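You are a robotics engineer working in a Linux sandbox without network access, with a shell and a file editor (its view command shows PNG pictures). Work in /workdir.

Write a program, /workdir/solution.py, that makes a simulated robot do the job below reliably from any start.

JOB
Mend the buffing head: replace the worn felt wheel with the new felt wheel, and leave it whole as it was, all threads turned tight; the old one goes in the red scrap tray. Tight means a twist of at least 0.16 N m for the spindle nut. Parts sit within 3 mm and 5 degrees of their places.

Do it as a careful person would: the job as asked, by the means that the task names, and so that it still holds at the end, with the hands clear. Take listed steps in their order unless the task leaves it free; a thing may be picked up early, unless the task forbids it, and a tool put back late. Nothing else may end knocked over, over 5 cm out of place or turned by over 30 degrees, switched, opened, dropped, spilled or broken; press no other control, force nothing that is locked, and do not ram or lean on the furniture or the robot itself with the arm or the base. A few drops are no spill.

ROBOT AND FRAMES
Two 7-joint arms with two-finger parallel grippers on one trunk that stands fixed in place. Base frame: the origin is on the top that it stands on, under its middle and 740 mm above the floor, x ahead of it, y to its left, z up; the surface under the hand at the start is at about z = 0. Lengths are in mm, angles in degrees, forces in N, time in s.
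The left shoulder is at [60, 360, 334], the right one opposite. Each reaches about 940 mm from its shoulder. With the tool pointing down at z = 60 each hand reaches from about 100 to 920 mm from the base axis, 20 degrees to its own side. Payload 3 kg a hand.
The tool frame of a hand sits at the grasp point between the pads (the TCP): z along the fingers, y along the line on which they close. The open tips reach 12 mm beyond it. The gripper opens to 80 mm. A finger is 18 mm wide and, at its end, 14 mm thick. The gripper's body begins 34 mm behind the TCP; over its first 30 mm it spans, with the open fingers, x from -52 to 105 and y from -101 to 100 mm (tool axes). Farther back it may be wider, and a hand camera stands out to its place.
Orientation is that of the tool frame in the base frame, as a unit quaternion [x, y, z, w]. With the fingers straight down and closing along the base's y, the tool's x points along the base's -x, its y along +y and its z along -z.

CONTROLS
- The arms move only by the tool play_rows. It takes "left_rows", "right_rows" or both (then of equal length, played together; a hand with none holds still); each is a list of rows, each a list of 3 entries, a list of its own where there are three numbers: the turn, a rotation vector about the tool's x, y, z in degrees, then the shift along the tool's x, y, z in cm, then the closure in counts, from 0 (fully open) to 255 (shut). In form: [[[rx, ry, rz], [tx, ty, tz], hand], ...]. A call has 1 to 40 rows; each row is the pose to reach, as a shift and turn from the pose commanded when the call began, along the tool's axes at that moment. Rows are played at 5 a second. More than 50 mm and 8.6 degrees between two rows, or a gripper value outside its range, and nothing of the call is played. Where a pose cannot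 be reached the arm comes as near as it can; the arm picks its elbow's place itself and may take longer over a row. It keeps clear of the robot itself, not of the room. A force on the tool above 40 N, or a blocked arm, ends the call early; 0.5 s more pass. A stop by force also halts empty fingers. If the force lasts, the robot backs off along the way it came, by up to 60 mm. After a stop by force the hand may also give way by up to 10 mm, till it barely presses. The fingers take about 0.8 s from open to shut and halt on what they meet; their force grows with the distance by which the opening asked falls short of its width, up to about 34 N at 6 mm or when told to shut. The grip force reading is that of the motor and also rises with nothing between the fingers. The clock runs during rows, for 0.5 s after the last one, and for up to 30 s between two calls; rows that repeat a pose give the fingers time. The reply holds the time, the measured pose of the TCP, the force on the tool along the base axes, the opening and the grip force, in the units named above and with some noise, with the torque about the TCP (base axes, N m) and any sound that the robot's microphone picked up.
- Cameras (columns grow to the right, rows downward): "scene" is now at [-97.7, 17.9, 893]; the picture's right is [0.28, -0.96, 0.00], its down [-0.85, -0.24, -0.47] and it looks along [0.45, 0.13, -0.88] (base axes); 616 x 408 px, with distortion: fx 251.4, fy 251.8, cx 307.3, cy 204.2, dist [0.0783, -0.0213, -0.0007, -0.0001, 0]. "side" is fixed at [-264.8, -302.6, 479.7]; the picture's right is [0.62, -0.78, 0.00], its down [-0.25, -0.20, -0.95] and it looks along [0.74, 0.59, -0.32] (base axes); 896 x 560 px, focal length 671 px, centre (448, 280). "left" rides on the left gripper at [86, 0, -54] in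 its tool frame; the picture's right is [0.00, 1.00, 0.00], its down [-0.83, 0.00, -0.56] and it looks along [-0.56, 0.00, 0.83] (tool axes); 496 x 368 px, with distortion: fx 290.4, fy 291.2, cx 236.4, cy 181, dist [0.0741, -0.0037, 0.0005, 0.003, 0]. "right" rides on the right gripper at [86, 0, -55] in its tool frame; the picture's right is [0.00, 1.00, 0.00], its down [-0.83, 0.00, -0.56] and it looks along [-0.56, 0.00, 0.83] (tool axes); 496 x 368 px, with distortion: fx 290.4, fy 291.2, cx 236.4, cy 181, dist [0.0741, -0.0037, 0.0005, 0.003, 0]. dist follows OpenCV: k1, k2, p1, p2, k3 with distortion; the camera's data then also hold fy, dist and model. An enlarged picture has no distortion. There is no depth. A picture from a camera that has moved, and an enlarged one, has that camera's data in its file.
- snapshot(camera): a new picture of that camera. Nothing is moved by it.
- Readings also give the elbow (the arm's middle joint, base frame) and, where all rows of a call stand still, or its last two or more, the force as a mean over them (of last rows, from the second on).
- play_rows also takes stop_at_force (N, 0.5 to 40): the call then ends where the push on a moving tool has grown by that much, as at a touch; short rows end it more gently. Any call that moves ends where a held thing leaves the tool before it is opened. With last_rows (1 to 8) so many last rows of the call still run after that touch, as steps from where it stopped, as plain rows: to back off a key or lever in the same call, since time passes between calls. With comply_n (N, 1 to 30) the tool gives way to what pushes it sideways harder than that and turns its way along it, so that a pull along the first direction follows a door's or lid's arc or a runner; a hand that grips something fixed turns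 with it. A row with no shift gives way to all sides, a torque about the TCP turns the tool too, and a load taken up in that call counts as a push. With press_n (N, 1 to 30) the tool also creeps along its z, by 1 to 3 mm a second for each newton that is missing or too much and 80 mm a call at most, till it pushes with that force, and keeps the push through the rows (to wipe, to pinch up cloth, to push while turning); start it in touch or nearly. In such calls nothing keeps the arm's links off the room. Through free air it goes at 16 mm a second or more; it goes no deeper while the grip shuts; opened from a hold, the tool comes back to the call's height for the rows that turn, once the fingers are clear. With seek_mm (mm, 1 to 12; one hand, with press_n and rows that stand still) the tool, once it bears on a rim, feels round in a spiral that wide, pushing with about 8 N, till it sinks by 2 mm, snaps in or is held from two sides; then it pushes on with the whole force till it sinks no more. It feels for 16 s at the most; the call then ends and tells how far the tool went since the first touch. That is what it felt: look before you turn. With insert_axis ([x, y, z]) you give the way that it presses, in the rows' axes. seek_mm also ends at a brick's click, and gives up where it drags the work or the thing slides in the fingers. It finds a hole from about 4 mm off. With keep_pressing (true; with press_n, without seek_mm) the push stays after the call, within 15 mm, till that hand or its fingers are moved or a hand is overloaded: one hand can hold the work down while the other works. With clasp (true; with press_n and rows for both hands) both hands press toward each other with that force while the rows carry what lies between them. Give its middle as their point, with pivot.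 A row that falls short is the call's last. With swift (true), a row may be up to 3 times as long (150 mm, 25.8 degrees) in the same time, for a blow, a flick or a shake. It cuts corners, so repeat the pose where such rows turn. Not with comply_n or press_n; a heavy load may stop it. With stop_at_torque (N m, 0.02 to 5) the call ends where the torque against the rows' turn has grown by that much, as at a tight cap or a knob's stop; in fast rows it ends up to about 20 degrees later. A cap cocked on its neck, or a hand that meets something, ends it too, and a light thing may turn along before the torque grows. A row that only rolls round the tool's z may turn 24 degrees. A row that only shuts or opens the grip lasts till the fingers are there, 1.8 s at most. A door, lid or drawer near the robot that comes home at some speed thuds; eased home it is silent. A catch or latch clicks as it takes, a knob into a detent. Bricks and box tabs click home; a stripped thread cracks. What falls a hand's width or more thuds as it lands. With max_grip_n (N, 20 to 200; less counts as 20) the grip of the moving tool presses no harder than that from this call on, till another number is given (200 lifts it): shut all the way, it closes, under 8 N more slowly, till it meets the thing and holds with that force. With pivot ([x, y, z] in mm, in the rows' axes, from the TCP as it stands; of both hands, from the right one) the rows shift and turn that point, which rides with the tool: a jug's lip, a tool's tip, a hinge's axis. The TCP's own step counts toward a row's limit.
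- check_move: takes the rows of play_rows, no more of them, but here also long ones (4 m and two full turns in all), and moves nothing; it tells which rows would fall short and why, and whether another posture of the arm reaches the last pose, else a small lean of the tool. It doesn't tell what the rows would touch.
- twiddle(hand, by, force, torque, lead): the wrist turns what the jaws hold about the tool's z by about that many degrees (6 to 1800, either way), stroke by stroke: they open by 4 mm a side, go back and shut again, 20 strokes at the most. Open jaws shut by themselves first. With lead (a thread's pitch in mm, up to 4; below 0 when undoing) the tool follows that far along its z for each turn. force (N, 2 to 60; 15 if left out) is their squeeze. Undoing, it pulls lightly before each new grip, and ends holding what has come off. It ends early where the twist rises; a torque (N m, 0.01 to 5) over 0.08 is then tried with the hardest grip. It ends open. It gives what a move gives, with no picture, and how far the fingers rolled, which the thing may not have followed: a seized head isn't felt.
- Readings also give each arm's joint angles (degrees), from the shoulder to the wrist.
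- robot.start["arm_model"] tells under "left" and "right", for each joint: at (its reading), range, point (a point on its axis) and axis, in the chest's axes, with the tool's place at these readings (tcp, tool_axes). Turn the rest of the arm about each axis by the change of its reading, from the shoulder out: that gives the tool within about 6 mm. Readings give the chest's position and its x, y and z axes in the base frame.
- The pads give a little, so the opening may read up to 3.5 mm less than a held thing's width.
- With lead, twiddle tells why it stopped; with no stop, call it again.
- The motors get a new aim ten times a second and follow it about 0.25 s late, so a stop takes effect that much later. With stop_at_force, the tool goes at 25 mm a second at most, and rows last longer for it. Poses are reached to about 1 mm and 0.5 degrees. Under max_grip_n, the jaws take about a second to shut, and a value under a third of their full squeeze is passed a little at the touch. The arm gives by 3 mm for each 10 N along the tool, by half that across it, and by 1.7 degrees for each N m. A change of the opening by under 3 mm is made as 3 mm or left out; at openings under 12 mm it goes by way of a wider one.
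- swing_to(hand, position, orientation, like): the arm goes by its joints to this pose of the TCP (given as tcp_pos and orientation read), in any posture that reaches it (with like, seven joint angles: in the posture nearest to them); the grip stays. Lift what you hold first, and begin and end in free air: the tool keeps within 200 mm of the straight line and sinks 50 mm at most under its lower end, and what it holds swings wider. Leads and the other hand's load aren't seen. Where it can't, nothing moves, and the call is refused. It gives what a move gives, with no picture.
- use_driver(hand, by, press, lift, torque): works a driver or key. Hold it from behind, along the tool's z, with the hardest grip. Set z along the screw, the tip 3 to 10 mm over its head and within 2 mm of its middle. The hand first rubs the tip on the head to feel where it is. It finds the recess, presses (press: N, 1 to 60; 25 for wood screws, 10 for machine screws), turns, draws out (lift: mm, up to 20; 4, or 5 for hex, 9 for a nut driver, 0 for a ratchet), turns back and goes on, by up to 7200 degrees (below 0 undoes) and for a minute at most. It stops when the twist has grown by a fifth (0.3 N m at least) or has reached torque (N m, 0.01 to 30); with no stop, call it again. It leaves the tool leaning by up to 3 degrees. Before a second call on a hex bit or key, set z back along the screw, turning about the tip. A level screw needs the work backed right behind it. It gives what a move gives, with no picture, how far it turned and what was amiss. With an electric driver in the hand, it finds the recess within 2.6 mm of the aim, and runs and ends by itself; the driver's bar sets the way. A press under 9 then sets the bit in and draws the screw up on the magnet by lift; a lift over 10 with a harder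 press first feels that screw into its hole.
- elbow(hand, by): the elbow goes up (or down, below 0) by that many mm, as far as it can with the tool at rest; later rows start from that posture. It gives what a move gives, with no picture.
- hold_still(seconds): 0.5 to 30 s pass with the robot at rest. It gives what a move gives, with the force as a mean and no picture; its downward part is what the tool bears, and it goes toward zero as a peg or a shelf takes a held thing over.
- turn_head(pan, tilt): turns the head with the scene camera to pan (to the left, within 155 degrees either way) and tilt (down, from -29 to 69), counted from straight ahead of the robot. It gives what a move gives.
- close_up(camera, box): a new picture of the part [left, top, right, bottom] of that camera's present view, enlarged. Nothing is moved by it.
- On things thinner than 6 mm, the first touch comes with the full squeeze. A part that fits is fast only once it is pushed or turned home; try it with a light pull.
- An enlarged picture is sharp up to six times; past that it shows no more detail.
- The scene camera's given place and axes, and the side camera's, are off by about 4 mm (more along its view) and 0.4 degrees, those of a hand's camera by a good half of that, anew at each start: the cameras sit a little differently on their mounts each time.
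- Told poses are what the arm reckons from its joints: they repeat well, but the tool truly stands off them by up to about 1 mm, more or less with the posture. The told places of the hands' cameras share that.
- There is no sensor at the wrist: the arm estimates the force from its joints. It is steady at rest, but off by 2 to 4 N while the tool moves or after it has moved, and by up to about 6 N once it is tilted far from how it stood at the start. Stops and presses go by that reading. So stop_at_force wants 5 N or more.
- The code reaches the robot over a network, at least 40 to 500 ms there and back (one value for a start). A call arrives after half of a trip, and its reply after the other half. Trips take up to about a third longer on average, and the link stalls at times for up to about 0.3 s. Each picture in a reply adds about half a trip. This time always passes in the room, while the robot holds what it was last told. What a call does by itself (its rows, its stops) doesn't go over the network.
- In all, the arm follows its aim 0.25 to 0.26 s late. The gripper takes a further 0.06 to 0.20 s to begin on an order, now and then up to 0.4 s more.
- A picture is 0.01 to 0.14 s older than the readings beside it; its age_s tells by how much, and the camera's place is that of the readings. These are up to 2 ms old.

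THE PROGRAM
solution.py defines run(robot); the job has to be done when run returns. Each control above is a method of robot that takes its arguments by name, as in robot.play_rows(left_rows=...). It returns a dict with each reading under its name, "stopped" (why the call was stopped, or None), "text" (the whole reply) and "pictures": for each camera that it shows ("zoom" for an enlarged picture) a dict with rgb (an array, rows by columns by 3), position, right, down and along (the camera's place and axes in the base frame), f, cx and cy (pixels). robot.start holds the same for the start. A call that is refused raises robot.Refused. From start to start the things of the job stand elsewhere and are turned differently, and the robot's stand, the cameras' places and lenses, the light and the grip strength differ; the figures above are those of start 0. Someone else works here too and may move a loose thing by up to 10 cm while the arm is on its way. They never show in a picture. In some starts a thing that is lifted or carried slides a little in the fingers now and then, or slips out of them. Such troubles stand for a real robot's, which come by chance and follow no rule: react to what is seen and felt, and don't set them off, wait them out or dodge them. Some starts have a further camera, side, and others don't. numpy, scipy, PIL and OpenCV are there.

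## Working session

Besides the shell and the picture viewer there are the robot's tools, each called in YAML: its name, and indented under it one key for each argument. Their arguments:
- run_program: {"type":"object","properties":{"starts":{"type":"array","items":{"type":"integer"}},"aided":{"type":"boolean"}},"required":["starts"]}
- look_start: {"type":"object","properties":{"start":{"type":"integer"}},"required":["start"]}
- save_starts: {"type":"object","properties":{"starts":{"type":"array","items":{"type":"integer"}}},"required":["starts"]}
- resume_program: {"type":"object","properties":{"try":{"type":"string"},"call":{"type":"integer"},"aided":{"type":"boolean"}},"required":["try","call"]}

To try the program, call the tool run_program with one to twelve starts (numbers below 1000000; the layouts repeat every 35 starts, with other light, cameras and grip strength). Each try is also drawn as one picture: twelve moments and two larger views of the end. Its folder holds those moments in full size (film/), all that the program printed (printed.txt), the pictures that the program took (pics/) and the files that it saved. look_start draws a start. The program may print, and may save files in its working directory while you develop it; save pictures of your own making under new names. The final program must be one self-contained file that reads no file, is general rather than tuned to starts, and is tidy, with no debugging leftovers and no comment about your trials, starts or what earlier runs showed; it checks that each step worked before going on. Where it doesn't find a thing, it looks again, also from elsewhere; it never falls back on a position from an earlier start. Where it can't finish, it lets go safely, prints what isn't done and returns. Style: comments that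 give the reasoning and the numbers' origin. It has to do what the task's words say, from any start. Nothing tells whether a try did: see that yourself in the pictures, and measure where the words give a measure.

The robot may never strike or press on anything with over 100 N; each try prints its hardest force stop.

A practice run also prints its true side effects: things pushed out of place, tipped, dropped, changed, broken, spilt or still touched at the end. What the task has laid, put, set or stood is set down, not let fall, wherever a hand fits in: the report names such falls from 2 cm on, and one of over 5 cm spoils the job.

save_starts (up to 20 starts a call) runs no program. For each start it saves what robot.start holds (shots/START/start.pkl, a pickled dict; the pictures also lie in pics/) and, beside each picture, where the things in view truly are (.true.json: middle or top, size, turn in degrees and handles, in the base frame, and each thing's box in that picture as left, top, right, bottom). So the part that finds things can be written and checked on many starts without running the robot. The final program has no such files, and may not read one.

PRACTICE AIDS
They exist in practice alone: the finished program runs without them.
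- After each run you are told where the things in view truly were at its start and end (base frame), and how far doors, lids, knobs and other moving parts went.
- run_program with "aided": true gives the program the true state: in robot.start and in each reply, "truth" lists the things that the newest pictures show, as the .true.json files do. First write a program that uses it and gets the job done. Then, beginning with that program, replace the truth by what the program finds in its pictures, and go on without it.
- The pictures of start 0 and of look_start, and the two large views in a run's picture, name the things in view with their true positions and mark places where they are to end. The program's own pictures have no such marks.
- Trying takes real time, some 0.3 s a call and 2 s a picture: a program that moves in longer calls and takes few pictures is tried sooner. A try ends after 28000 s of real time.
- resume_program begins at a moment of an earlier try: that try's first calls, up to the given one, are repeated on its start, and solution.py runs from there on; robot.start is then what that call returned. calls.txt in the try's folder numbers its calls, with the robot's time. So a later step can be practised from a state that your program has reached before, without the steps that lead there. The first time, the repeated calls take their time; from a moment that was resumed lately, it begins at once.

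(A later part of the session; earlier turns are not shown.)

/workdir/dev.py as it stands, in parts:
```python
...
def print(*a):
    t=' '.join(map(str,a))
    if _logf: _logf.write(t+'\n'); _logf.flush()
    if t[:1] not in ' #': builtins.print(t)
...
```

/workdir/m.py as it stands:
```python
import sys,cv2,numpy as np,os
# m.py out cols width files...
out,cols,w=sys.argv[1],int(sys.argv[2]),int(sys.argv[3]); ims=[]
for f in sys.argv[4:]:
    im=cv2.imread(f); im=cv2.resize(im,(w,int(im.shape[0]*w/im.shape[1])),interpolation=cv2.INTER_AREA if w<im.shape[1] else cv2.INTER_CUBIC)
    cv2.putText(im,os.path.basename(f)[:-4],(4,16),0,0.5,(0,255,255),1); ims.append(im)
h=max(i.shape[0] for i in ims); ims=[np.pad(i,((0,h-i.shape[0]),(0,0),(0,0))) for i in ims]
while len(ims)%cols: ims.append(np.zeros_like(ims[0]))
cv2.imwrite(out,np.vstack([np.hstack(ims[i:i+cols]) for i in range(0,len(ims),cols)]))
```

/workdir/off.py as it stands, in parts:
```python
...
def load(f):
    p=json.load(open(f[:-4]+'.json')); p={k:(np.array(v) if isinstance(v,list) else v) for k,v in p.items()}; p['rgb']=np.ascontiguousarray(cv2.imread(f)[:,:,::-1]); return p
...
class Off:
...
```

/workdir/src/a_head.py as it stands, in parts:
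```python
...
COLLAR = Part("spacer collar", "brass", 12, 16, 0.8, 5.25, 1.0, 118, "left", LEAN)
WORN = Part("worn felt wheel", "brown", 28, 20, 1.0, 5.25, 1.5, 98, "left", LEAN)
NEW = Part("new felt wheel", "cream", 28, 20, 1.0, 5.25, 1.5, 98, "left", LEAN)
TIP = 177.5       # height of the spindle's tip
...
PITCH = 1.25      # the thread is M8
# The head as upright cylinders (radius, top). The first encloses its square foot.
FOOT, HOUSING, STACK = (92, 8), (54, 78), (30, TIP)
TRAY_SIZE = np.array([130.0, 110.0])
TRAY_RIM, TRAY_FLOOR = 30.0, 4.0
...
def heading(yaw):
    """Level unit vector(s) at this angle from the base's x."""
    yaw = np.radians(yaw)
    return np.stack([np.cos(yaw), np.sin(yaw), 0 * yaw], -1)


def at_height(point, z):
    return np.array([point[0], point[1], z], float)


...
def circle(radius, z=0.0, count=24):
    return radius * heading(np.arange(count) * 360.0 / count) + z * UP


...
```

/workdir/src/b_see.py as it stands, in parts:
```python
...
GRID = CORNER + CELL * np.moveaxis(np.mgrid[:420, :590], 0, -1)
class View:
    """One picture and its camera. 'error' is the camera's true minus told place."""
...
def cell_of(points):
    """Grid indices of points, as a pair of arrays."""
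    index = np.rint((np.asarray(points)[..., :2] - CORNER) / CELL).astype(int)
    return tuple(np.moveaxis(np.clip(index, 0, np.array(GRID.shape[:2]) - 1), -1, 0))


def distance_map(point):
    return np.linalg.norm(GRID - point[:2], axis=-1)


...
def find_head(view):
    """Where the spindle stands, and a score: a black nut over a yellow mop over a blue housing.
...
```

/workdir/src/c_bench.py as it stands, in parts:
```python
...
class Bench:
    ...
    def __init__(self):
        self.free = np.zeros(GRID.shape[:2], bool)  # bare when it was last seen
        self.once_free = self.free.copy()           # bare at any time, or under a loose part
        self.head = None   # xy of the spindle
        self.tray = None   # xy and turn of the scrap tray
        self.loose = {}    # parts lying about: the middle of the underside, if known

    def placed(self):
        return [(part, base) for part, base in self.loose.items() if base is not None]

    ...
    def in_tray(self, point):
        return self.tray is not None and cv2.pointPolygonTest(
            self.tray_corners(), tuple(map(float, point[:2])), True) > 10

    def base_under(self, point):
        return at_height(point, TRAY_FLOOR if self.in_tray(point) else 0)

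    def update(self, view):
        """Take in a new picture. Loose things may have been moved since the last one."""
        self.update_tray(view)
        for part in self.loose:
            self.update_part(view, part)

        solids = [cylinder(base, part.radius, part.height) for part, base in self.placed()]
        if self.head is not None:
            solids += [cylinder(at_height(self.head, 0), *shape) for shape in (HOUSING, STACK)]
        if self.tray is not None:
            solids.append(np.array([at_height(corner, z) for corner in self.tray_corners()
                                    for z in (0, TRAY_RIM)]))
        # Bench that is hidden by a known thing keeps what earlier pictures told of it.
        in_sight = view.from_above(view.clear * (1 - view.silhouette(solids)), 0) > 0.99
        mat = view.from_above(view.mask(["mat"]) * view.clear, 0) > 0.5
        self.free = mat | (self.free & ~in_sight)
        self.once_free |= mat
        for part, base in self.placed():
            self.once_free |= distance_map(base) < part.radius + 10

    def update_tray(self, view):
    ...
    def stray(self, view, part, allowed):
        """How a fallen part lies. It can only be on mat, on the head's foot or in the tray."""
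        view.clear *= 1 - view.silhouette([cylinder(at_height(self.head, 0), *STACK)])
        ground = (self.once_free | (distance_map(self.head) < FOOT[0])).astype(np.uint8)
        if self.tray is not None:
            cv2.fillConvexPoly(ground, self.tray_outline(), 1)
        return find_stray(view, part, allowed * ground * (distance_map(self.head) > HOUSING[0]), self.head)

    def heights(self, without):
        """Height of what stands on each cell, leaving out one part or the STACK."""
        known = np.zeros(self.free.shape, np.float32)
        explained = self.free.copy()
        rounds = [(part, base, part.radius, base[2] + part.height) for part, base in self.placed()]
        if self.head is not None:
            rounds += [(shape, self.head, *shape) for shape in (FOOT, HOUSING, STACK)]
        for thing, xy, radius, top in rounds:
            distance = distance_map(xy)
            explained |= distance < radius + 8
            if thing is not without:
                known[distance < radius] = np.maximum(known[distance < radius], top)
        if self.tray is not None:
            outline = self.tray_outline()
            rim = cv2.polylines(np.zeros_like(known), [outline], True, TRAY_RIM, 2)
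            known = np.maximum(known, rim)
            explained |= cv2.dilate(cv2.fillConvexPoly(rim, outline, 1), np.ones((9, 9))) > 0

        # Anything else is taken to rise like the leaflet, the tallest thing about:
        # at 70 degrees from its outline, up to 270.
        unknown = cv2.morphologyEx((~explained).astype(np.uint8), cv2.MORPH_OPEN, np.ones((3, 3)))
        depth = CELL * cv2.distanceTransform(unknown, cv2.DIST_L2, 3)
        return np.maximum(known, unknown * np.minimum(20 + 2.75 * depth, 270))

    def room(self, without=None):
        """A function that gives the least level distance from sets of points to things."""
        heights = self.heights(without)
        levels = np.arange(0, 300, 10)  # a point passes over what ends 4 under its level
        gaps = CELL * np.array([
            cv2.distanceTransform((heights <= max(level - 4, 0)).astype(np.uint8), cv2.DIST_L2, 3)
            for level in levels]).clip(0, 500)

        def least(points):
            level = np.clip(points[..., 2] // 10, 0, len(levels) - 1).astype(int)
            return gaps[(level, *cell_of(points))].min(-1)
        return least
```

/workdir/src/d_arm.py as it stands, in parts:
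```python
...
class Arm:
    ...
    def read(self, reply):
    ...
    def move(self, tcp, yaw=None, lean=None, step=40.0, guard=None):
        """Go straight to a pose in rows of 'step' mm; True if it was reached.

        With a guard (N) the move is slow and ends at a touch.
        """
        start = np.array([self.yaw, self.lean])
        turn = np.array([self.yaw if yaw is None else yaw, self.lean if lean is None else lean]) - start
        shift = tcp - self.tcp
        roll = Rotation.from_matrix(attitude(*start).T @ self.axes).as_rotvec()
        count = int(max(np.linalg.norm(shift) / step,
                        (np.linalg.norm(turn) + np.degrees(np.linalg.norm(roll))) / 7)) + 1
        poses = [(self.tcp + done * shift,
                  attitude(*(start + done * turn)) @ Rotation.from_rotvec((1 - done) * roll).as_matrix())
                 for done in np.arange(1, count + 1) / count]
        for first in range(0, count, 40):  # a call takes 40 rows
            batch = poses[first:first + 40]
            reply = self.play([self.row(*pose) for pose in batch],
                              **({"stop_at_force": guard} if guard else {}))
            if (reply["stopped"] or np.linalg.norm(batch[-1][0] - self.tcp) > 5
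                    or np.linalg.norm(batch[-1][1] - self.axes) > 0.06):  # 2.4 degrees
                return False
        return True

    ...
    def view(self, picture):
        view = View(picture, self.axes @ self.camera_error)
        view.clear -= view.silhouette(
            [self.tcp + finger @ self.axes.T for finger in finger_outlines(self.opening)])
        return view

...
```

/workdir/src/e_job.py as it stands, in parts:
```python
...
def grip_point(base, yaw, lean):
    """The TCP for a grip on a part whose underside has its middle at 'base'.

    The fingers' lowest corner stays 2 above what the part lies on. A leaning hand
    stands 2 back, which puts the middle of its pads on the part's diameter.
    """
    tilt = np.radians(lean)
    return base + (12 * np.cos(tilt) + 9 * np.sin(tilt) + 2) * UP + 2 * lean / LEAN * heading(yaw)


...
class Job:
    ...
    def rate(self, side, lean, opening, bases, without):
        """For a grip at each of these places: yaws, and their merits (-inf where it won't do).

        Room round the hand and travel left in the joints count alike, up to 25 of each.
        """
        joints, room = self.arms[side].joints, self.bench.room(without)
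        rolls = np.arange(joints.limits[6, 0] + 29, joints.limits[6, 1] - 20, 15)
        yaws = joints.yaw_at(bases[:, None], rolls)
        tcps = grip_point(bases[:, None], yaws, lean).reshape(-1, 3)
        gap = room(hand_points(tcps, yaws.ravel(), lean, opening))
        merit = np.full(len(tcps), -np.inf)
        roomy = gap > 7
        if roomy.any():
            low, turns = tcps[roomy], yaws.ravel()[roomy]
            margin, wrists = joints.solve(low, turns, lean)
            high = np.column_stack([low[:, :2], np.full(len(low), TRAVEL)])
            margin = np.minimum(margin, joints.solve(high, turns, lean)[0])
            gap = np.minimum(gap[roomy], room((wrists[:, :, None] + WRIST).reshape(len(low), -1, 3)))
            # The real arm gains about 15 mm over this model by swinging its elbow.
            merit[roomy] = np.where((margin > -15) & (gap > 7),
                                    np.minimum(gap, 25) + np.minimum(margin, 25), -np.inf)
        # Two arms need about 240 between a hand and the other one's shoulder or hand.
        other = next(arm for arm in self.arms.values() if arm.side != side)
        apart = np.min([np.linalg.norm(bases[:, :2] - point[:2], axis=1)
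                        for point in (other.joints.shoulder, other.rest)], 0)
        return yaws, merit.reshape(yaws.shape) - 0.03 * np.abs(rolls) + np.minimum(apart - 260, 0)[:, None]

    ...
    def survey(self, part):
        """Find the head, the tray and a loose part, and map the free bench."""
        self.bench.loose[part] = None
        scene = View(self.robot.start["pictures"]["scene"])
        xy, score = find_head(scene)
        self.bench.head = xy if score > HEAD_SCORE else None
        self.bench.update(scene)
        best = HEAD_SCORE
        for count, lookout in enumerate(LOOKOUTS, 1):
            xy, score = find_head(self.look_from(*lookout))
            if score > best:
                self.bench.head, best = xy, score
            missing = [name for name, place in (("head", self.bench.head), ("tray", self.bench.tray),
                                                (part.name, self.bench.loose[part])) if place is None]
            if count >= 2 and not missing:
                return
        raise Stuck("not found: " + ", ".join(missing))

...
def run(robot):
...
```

View /workdir/runs/019_start716/film.png

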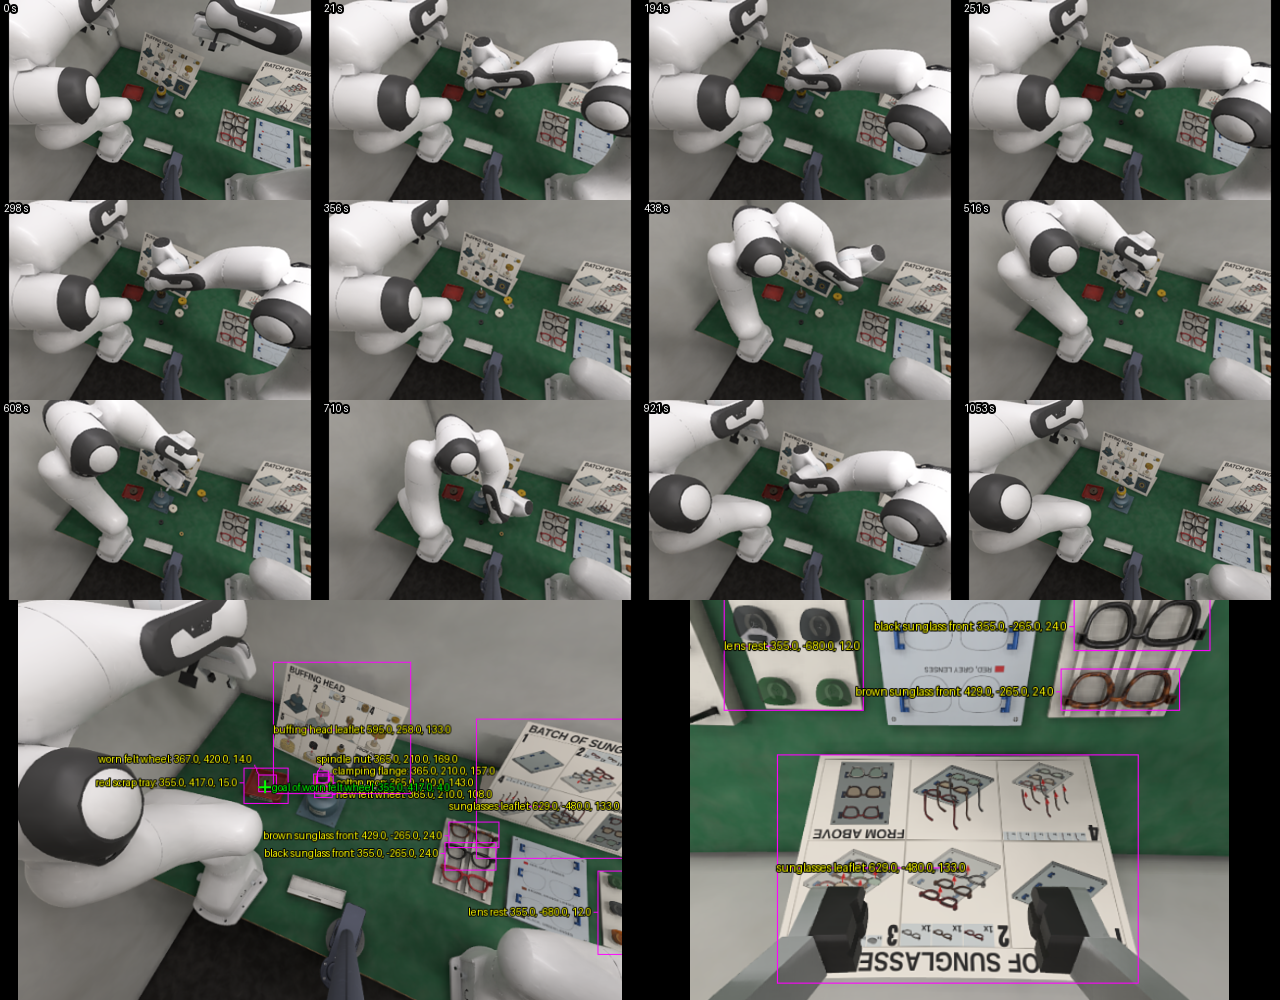

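```bash
cd /workdir && for s in 247 789 864 936 644 608; do ls runs/019_start$s/pics | grep zoom | tr '\n' ' '; echo; done; python m.py v/a.png 4 340 $(ls runs/019_start247/pics/*zoom.png | head -4) $(ls runs/019_start789/pics/*zoom.png | tail -1) $(ls runs/019_start864/pics/*zoom.png | tail -1) $(ls runs/019_start936/pics/*zoom.png | tail -1)  $(ls runs/019_start789/pics/*left.png | tail -1); f(){ grep -v 'row 1$' runs/019_start$1/log.txt | cut -c1-200; }; f 644 | grep -B12 -A6 'limit at 40'; echo; f 900 | grep -B8 -A3 "didn't get"; echo; f 608 | grep -v 'move\|look:' | grep -B26 -A12 'nowhere'
```

```text
059_zoom.json 059_zoom.png 075_zoom.json 075_zoom.png 090_zoom.json 090_zoom.png 106_zoom.json 106_zoom.png 122_zoom.json 122_zoom.png 140_zoom.json 140_zoom.png 236_zoom.json 236_zoom.png 263_zoom.json 263_zoom.png 284_zoom.json 284_zoom.png 302_zoom.json 302_zoom.png 340_zoom.json 340_zoom.png 353_zoom.json 353_zoom.png 375_zoom.json 375_zoom.png 395_zoom.json 395_zoom.png 416_zoom.json 416_zoom.png 446_zoom.json 446_zoom.png 
052_zoom.json 052_zoom.png 072_zoom.json 072_zoom.png 133_zoom.json 133_zoom.png 148_zoom.json 148_zoom.png 163_zoom.json 163_zoom.png 169_zoom.json 169_zoom.png 173_zoom.json 173_zoom.png 177_zoom.json 177_zoom.png 182_zoom.json 182_zoom.png 186_zoom.json 186_zoom.png 190_zoom.json 190_zoom.png 194_zoom.json 194_zoom.png 199_zoom.json 199_zoom.png 203_zoom.json 203_zoom.png 207_zoom.json 207_zoom.png 211_zoom.json 211_zoom.png 
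052_zoom.json 052_zoom.png 075_zoom.json 075_zoom.png 083_zoom.json 083_zoom.png 088_zoom.json 088_zoom.png 132_zoom.json 132_zoom.png 163_zoom.json 163_zoom.png 180_zoom.json 180_zoom.png 185_zoom.json 185_zoom.png 189_zoom.json 189_zoom.png 193_zoom.json 193_zoom.png 198_zoom.json 198_zoom.png 202_zoom.json 202_zoom.png 206_zoom.json 206_zoom.png 210_zoom.json 210_zoom.png 215_zoom.json 215_zoom.png 219_zoom.json 219_zoom.png 224_zoom.json 224_zoom.png 
109_zoom.json 109_zoom.png 153_zoom.json 153_zoom.png 169_zoom.json 169_zoom.png 187_zoom.json 187_zoom.png 204_zoom.json 204_zoom.png 221_zoom.json 221_zoom.png 243_zoom.json 243_zoom.png 256_zoom.json 256_zoom.png 269_zoom.json 269_zoom.png 273_zoom.json 273_zoom.png 277_zoom.json 277_zoom.png 281_zoom.json 281_zoom.png 286_zoom.json 286_zoom.png 290_zoom.json 290_zoom.png 294_zoom.json 294_zoom.png 298_zoom.json 298_zoom.png 302_zoom.json 302_zoom.png 307_zoom.json 307_zoom.png 311_zoom.json 311_zoom.png 
148_zoom.json 148_zoom.png 172_zoom.json 172_zoom.png 190_zoom.json 190_zoom.png 207_zoom.json 207_zoom.png 225_zoom.json 225_zoom.png 248_zoom.json 248_zoom.png 264_zoom.json 264_zoom.png 281_zoom.json 281_zoom.png 289_zoom.json 289_zoom.png 303_zoom.json 303_zoom.png 324_zoom.json 324_zoom.png 348_zoom.json 348_zoom.png 369_zoom.json 369_zoom.png 390_zoom.json 390_zoom.png 421_zoom.json 421_zoom.png 
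147_zoom.json 147_zoom.png 181_zoom.json 181_zoom.png 227_zoom.json 227_zoom.png 242_zoom.json 242_zoom.png 270_zoom.json 270_zoom.png 286_zoom.json 286_zoom.png 298_zoom.json 298_zoom.png 320_zoom.json 320_zoom.png 344_zoom.json 344_zoom.png 365_zoom.json 365_zoom.png 396_zoom.json 396_zoom.png 
   #150   r move [360.4, 115.6, 330.0] -> err [0.5, -0.8, 3.0] yaw 0.2 lean 34.4 F [-0.1, 0.2, -5.0] w 71.4  [15, 20, 38, 98, 16, 88, 50]
   #151 look: tray [[314.4, 397.3], 98.97] {'nut': [226.5, 133.0, 0.0], 'flange': [182.5, 16.8, 0.0], 'mop': [539.6, -156.2, 0.0], 'collar': [465.9, 419.6, 0.0], 'worn': [324.6, 408.6, 4.0], 'new': No
   #152 STRAY new 0.95 at [319.5, 115.3, 10.0] axis [0.0, 0.0, 1.0] free False | truth ([322.0, 116.0, 14.0], 9)
#152 t=464 drag ['new', [319.5, 115.3, 10.0]]
   #153   r move [390.0, -489.9, 400.0] -> err [-1.4, 1.6, 0.1] yaw 0.0 lean 0.3 F [1.7, 0.5, -1.5] w 71.4  [-16, -37, -4, 144, -3, 74, -19]
   #154 choose ['left', 20, 0] -> [[319.5, 115.3, 28.0], -73.34]
   #156   l move [319.8, 114.3, 215.0] -> err [1.6, -0.3, 0.7] yaw -72.9 lean 19.8 F [1.0, -1.2, -0.3] w 0.0  [19, -14, 28, 149, -3, 61, -26]
   #157   l move [319.8, 114.3, 94.4] -> err [0.4, -0.9, 0.4] yaw -73.0 lean 19.9 F [1.6, -1.9, 0.8] w 0.0  
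   #158   l move [319.8, 114.3, 54.4] -> err [0.2, 0.1, -0.1] yaw -73.1 lean 19.9 F [1.1, 0.0, 0.7] w 0.0  
      #159 STOP stopped in row 8 (left hand): the force on the tool changed by as much as was asked; the commanded pose now lies on the row's line, as far along as th
   #159   l move [319.8, 114.3, 26.4] -> err [0.9, 0.1, 12.0] yaw -73.2 lean 19.9 F [0.1, -0.6, 1.4] w 0.0 SHORT 
   #160   l move [320.7, 114.4, 36.4] -> err [0.2, -0.3, 1.8] yaw -73.1 lean 19.8 F [2.3, -1.4, 5.0] w 0.0  [19, 18, 23, 149, -30, 36, -2]
      #161 STOP stopped in row 3 (left hand): the force on the tool passed its limit at 40 N (the readings are from after the stop); the commanded pose is now the mea
   #161   l move [300.9, 79.5, 38.2] -> err [17.6, 32.1, -0.4] yaw -73.0 lean 19.7 F [1.6, 0.3, 1.2] w 0.0 SHORT 
   #162   l move [318.5, 111.6, 215.0] -> err [-0.5, 0.2, 0.7] yaw -73.0 lean 19.6 F [1.2, -0.4, 0.4] w 0.0  
#163 t=491 search ['new']
   #164 look: tray [[314.4, 397.3], 98.97] {'nut': [229.0, 134.5, 0.0], 'flange': [185.5, 18.3, 0.0], 'mop': [539.6, -156.2, 0.0], 'collar': [465.9, 419.6, 0.0], 'worn': [324.6, 408.6, 4.0], 'new': [3
   #164 STRAY new 0.87 at [317.4, 115.5, 22.7] axis [0.3, -0.4, 0.9] free False | truth ([317.0, 114.0, 14.0], 9)
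#164 t=491 look_from ['right', [356.4, 114.1]]

   #168 choose ['right', 20, 44] -> None
   #168 choose ['right', 38.0, 44] -> None
#168 t=475 search ['collar']
   #169 look: tray [[326.0, 429.1], 68.75] {'nut': [324.9, 57.7, 0.0], 'flange': [204.8, 133.2, 0.0], 'mop': [434.5, 7.2, 0.0], 'collar': [418.4, 116.7, 0.0], 'worn': [338.3, 424.9, 4.0]}
   #169 STRAY collar 0.94 at [419.2, 116.1, 12.9] axis [-0.2, 0.4, 0.9] free True | truth ([417.0, 117.0, 8.0], 0)
#169 t=475 look_from ['right', [457.4, 116.7]]
   #170   l move [390.0, 490.0, 400.0] -> err [1.9, -0.9, 0.9] yaw -0.5 lean 0.5 F [1.5, -0.9, -1.4] w 75.6  [-9, -37, -10, 143, -6, 74, -16]
   #171   r move [457.4, 116.7, 330.0] -> err [4.2, -0.3, -4.1] yaw -0.2 lean 34.8 F [-0.3, 1.4, -1.1] w 71.0 SHORT [29, 32, 18, 75, 15, 99, 46]
spacer collar: the hand didn't get where it was sent; trying again
#171 t=484 free_hand ['collar']
   #173   r move [462.0, 116.1, 326.0] -> err [0.0, -0.1, 0.1] yaw -0.3 lean 34.9 F [0.4, -0.2, -1.1] w 44.0  
   #174 look: tray [[326.0, 429.1], 68.75] {'nut': [322.0, 60.5, 0.0], 'flange': [201.4, 132.4, 0.0], 'mop': [442.2, 11.8, 0.0], 'collar': [418.4, 116.7, 0.0], 'worn': [334.4, 424.1, 4.0]}

#198 t=501 search ['collar']
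   #199 STRAY collar 0.37 at [307.6, 161.1, 12.0] axis [-0.3, 1.0, 0.0] free False | truth ([306.0, 158.0, 16.0], 0)
#199 t=501 look_from ['left', [330, 120]]
   #201 STRAY collar 0.43 at [303.3, 157.8, 8.0] axis [0.0, 0.0, 1.0] free False | truth ([306.0, 158.0, 16.0], 0)
#201 t=504 look_from ['left', [342.3, 157.8]]
   #204 STRAY collar 0.93 at [306.4, 158.6, 8.0] axis [0.0, 0.0, 1.0] free False | truth ([306.0, 158.0, 16.0], 0)
#204 t=506 drag ['collar', [306.4, 158.6, 8.0]]
   #204 choose ['left', 20, 0] -> None
   #205 choose ['left', 40, 0] -> [[306.4, 158.6, 24.0], -99.3]
      #210 STOP stopped in row 6 (left hand): the force on the tool changed by as much as was asked; the commanded pose now lies on the row's line, as far along as th
#214 t=528 search ['collar']
   #215 STRAY collar 0.97 at [278.8, 143.1, 8.0] axis [0.0, 0.0, 1.0] free False | truth ([281.0, 143.0, 8.0], 0)
#215 t=528 look_from ['left', [317.6, 143.8]]
   #218 STRAY collar 0.66 at [281.0, 144.0, 12.9] axis [-0.3, -0.4, 0.9] free False | truth ([281.0, 143.0, 8.0], 0)
#218 t=533 look_from ['right', [280, 160]]
   #222 STRAY collar 0.02 at [347.8, 64.1, 8.0] axis [0.0, 0.0, 1.0] free False | truth ([281.0, 143.0, 8.0], 0)
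#222 t=544 look_from ['left', [330, 120]]
   #225 STRAY collar 0.02 at [394.6, -56.0, 8.0] axis [0.0, 0.0, 1.0] free False | truth ([281.0, 143.0, 8.0], 0)
#225 t=552 look_from ['right', [330, -40]]
   #228 STRAY collar 0.02 at [399.7, -139.5, 8.0] axis [0.0, 0.0, 1.0] free False | truth ([281.0, 143.0, 8.0], 0)
#228 t=560 look_from ['left', [400, 330]]
   #231 STRAY collar 0.20 at [503.4, 305.8, 12.0] axis [0.5, 0.9, 0.0] free False | truth ([281.0, 143.0, 8.0], 0)
#231 t=567 look_from ['right', [400, -200]]
   #234 STRAY collar 0.10 at [114.7, 40.0, 12.0] axis [0.7, 0.7, 0.0] free False | truth ([281.0, 143.0, 8.0], 0)
#234 t=574 look_from ['left', [400, 520]]
   #237 STRAY collar 0.12 at [489.0, 441.4, 12.9] axis [-0.5, 0.0, 0.9] free False | truth ([281.0, 143.0, 8.0], 0)
spacer collar: it is nowhere to be seen; trying again
#237 t=580 free_hand ['collar']
#240 t=584 put_on ['collar']
#240 t=584 fetch ['collar', 'left', 38.0]
#240 t=584 search ['collar']
   #241 STRAY collar 0.32 at [501.4, 326.1, 12.0] axis [0.9, 0.5, 0.0] free False | truth ([281.0, 143.0, 8.0], 0)
#241 t=584 look_from ['left', [319.2, 142.8]]
   #244 STRAY collar 0.77 at [281.0, 144.0, 12.9] axis [-0.3, -0.4, 0.9] free False | truth ([281.0, 143.0, 8.0], 0)
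#244 t=589 drag ['collar', [281.0, 144.0, 12.9]]
   #245 choose ['left', 20, 0] -> [[281.0, 144.0, 24.0], -104.38]
      #250 STOP stopped in row 9 (left hand): the force on the tool changed by as much as was asked; the commanded pose now lies on the row's line, as far along as th
#254 t=611 search ['collar']
   #255 STRAY collar 0.97 at [245.3, 122.5, 8.0] axis [0.0, 0.0, 1.0] free True | truth ([248.0, 122.0, 8.0], 0)
```

View /workdir/v/a.png

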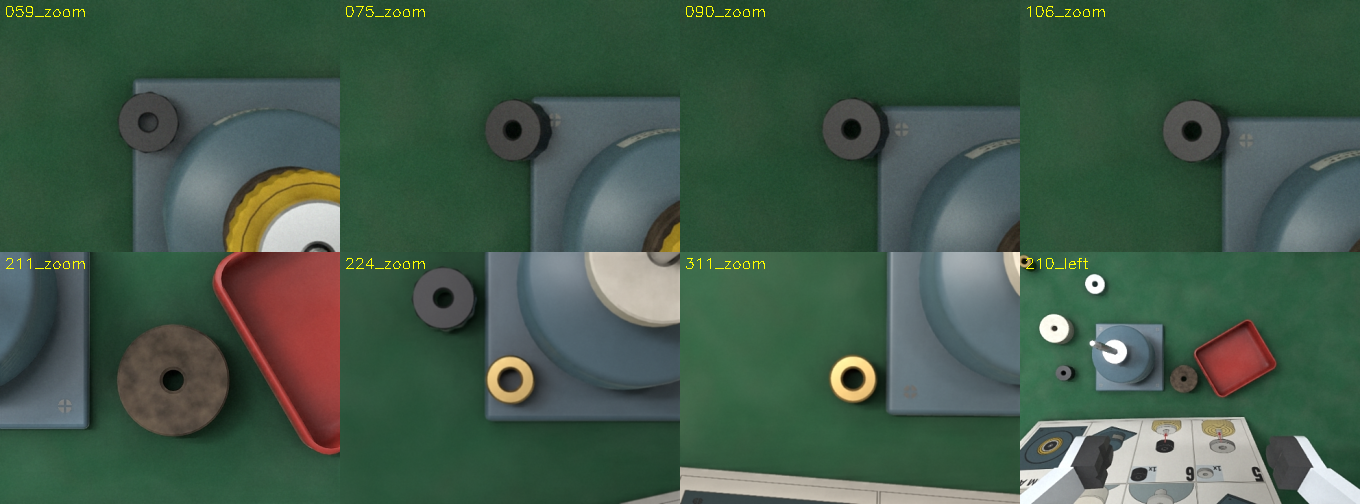

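```bash
cd /workdir && cp -r src old/src_ctx3a && python - <<'EOF'
def sub(p,*pairs):
    s=open(p).read()
    for a,b in zip(pairs[::2],pairs[1::2]):
        assert s.count(a)==1,(p,a,s.count(a)); s=s.replace(a,b)
    open(p,'w').write(s)
sub('src/a_head.py','''# The head as upright cylinders (radius, top). The first encloses its square foot.
FOOT, HOUSING, STACK = (92, 8), (54, 78), (30, TIP)
''','''# The head as upright cylinders (radius, top). The first encloses its square foot.
FOOT, HOUSING, STACK = (99, 8), (54, 78), (30, TIP)
''')
sub('src/c_bench.py','''        self.once_free = self.free.copy()           # bare at any time, or under a loose part
''','''        self.once_free = self.free.copy()           # bare at any time
        self.foot = self.free.copy()                # under the head's foot
''','''        for part, base in self.placed():
            self.once_free |= distance_map(base) < part.radius + 10
''','','''        return at_height(point, TRAY_FLOOR if self.in_tray(point) else 0)
''','''        return at_height(point, TRAY_FLOOR if self.in_tray(point) else FOOT[1] * self.foot[cell_of(point)])

    def fit_foot(self):
        """The head's square foot is turned whichever way leaves the most bare mat outside it."""
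        squares = (np.abs((GRID - self.head) @ heading([turn, turn + 90])[:, :2].T).max(-1) < 0.72 * FOOT[0]
                   for turn in range(0, 90, 5))
        self.foot = min(squares, key=lambda square: (square & self.once_free).sum())
''','''        ground = (self.once_free | (distance_map(self.head) < FOOT[0])).astype(np.uint8)
''','''        ground = (self.once_free | (distance_map(self.head) < FOOT[0])).astype(np.uint8)
        for other, base in self.placed():
            ground |= distance_map(base) < other.radius + 10
''','''        known = np.zeros(self.free.shape, np.float32)
        explained = self.free.copy()
''','''        known = FOOT[1] * self.foot.astype(np.float32)
        explained = self.free | (cv2.dilate(known, np.ones((7, 7))) > 0)
''','for shape in (FOOT, HOUSING, STACK)]','for shape in (HOUSING, STACK)]',
'''    def room(self, without=None):
        """A function that gives the least level distance from sets of points to things."""
''','''    def room(self, without=None, floor=0):
        """A function that gives the least level distance from sets of points to things over 'floor'."""
''','max(level - 4, 0)','max(level - 4, floor)')
sub('src/d_arm.py','self.tcp) > 5\n','self.tcp) > 8\n')
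sub('src/e_job.py','''    tilt = np.radians(lean)
''','''    tilt = np.radians(abs(lean))
''','self.bench.room(without)\n','self.bench.room(without, bases[:, 2].min())\n',
'''            if count >= 2 and not missing:
                return
''','''            if count >= 2 and not missing:
                return self.bench.fit_foot()
''')
EOF
cat > t14.py <<'EOF'
# offline: which fallen places near the head have a grip / a drag, by the planner
from off import *
from multiprocessing import Pool
cv2.setNumThreads(1)
def mkjob(run):
    n=int(run.split('start')[1]); st=pickle.load(open(f'shots/{n%35}/start.pkl','rb'))
    class R: start=st
    job=Job(R); b=job.bench; b.loose[NEW]=None
    fs=[f for f in sorted(glob.glob(run+'/pics/0[0-3][0-9]_*.png')) if 'side' not in f and 'zoom' not in f]
    sc=View(load(run+'/pics/000_scene.png')); b.head=find_head(sc)[0]; b.update(sc)
    o=Off(run,n%35)
    for f in [f for f in fs if '/000_' not in f][:5]:
        name=os.path.basename(f)[:-4]; b.update(o.view(name,name[4:],80)[1])
    b.fit_foot(); return job
if __name__=='__main__':
  def one(run):
    job=mkjob(run); b=job.bench; res={}
    pts=np.array([[*(b.head+[x,y]),0] for x in range(-160,161,16) for y in range(-160,161,16)],float)
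    hs=b.heights(None)
    for P in (COLLAR,WORN):
        ok=[b.base_under(p) for p in pts if np.linalg.norm(p[:2]-b.head)<170 and hs[distance_map(p)<P.radius].max()<=8 and not b.in_tray(p)]
        ok=np.array(ok)
        for side in job.arms:
            for lean in (-25,-15,0,20,38,45):
                m=np.full(len(ok),-np.inf)
                for z in (0,8):
                    i=ok[:,2]==z
                    if i.any(): m[i]=job.rate(side,lean,P.opening,ok[i],P)[1].max(1)
                res[P.name,side,lean]=m>-np.inf
        res[P.name]=ok-at_height(b.head,0)
    return res
  runs=sorted(glob.glob('runs/019_*'))
  R=Pool(2).map(one,runs); pickle.dump(R,open('v/t14.pkl','wb'))
  for P in (COLLAR,WORN):
    for L in ([0],[20],[38],[45],[-15],[-25],[0,20,38],[0,20,45],[0,45,-25],[0,20,45,-25],[0,20,38,45,-15,-25]):
        print(P.name,L,np.mean(np.concatenate([np.any([r[P.name,s,l] for s in('left','right') for l in L],0) for r in R])).round(2))
  ims=[]
  for P in (COLLAR,WORN):
    for r in R[:6]:
        im=np.zeros((220,220,3),np.uint8); a=np.any([r[P.name,s,l] for s in('left','right') for l in (0,20,45)],0); c=np.any([r[P.name,s,l] for s in('left','right') for l in (-25,-15)],0)
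        for p,x,y in zip(r[P.name],a,c): cv2.circle(im,(int(110-p[1]*.6),int(110-p[0]*.6)),3,(0,200,0) if x else (0,200,255) if y else (0,0,255),-1)
        ims.append(im)
  cv2.imwrite('v/a.png',np.vstack([np.hstack(ims[:6]),np.hstack(ims[6:])]))
EOF
time python t14.py
```

```text
spacer collar [0] 0.43
spacer collar [20] 0.42
spacer collar [38] 0.41
spacer collar [45] 0.36
spacer collar [-15] 0.46
spacer collar [-25] 0.41
spacer collar [0, 20, 38] 0.5
spacer collar [0, 20, 45] 0.49
spacer collar [0, 45, -25] 0.5
spacer collar [0, 20, 45, -25] 0.51
spacer collar [0, 20, 38, 45, -15, -25] 0.53
worn felt wheel [0] 0.55
worn felt wheel [20] 0.51
worn felt wheel [38] 0.56
worn felt wheel [45] 0.51
worn felt wheel [-15] 0.62
worn felt wheel [-25] 0.57
worn felt wheel [0, 20, 38] 0.65
worn felt wheel [0, 20, 45] 0.66
worn felt wheel [0, 45, -25] 0.68
worn felt wheel [0, 20, 45, -25] 0.69
worn felt wheel [0, 20, 38, 45, -15, -25] 0.71
real	1m14.668s
user	2m14.293s
sys	0m9.683s
```

View /workdir/v/a.png

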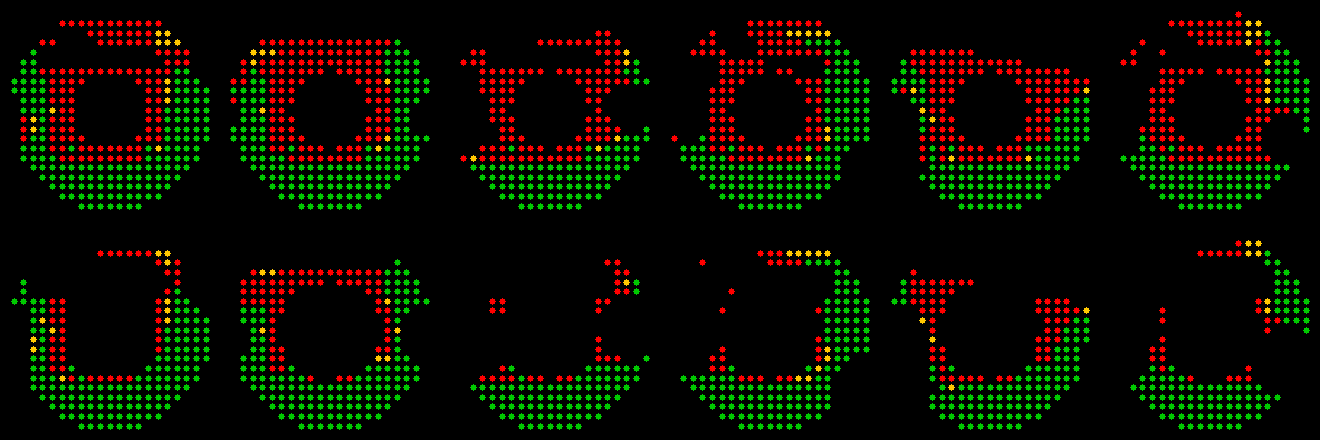

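```bash
cd /workdir && cat > t15.py <<'EOF'
from t14 import *
import sys
def one(run):
    job=mkjob(run); b=job.bench; res={}
    pts=np.array([[*(b.head+[x,y]),0] for x in range(-160,161,16) for y in range(-160,161,16)],float)
    hs=b.heights(None)
    for P in (COLLAR,WORN):
        ok=np.array([b.base_under(p) for p in pts if np.linalg.norm(p[:2]-b.head)<170 and hs[distance_map(p)<P.radius].max()<=8 and not b.in_tray(p)])
        st=ok.copy(); st[:,2]=P.height+8
        for side in job.arms:
            for lean in (-20,0,20,40,55,65):
                res[P.name,side,lean]=job.rate(side,lean,0,st,P)[1].max(1)>-np.inf
    return res
runs=sorted(glob.glob('runs/019_*'))
D=Pool(2).map(one,runs); R=pickle.load(open('v/t14.pkl','rb'))
def grip(r,P,L=(0,20,45)): return np.any([r[P.name,s,l] for s in('left','right') for l in L],0)
for P in (COLLAR,WORN):
    for L in ([0],[20],[40],[55],[65],[-20],[0,20,40,55],[-20,0,20,40,55],[-20,0,20,40,55,65]):
        print(P.name,L,np.mean(np.concatenate([grip(d,P,L)|grip(r,P) for r,d in zip(R,D)])).round(2))
ims=[]
for P in (COLLAR,WORN):
    for r,d in list(zip(R,D))[6:]:
        im=np.zeros((220,220,3),np.uint8); a=grip(r,P); c=grip(d,P,(0,20,40,55)); e=grip(d,P,(-20,65))
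        for p,x,y,z in zip(r[P.name],a,c,e): cv2.circle(im,(int(110-p[1]*.6),int(110-p[0]*.6)),3,(0,200,0) if x else (0,200,255) if y else (255,100,0) if z else (0,0,255),-1)
        ims.append(im)
cv2.imwrite('v/a.png',np.vstack([np.hstack(ims[:6]),np.hstack(ims[6:])]))
EOF
time python t15.py; cat runs/019_*/log.txt | grep -A14 FORCED | grep -E 'FORCED|STRAY' | grep -A1 FORCED | grep -o 'truth.*' | tr '\n' ' '
```

```text
spacer collar [0] 0.55
spacer collar [20] 0.65
spacer collar [40] 0.69
spacer collar [55] 0.68
spacer collar [65] 0.66
spacer collar [-20] 0.73
spacer collar [0, 20, 40, 55] 0.76
spacer collar [-20, 0, 20, 40, 55] 0.78
spacer collar [-20, 0, 20, 40, 55, 65] 0.78
worn felt wheel [0] 0.74
worn felt wheel [20] 0.85
worn felt wheel [40] 0.86
worn felt wheel [55] 0.85
worn felt wheel [65] 0.83
worn felt wheel [-20] 0.89
worn felt wheel [0, 20, 40, 55] 0.92
worn felt wheel [-20, 0, 20, 40, 55] 0.93
worn felt wheel [-20, 0, 20, 40, 55, 65] 0.93
truth ([319.0, 149.0, 16.0], 0) truth ([403.0, 336.0, 8.0], 0) truth ([394.0, 99.0, 12.0], 90) truth ([277.0, 177.0, 8.0], 0) truth ([438.0, 115.0, 5.0], 0) truth ([175.0, 175.0, 8.0], 0) truth ([297.0, -169.0, 15.0], 90) truth ([271.0, 156.0, 5.0], 0) truth ([339.0, 128.0, 9.0], 15) truth ([291.0, 126.0, 8.0], 0) truth ([306.0, 158.0, 16.0], 0) truth ([330.0, 99.0, 10.0], 0) truth ([322.0, 116.0, 14.0], 9) truth ([321.0, 122.0, 15.0], 10) truth ([295.0, 119.0, 8.0], 0) truth ([205.0, 134.0, 9.0], 180) truth ([392.0, 49.0, 5.0], 0) truth ([420.0, 78.0, 14.0], 169) truth  truth ([398.0, 81.0, 8.0], 0) truth ([217.0, 141.0, 5.0], 180) truth ([400.0, 305.0, 14.0], 9) truth ([268.0, 110.0, 10.0], 180) truth ([301.0, 148.0, 18.0], 180) truth ([265.0, 140.0, 10.0], 180) truth ([373.0, 119.0, 8.0], 180) truth ([538.0, -117.0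, 5.0], 180) truth ([414.0, 153.0, 16.0], 0) truth ([417.0, 142.0, 16.0], 0) truth ([239.0, 176.0, 5.0], 180) truth ([221.0, 190.0, 5.0], 0) truth ([417.0, 123.0, 8.0], 0) truth ([352.0, 122.0, 15.0], 10) truth ([351.0, 97.0, 10.0], 180) 
real	1m28.093s
user	2m37.729s
sys	0m5.591s
```

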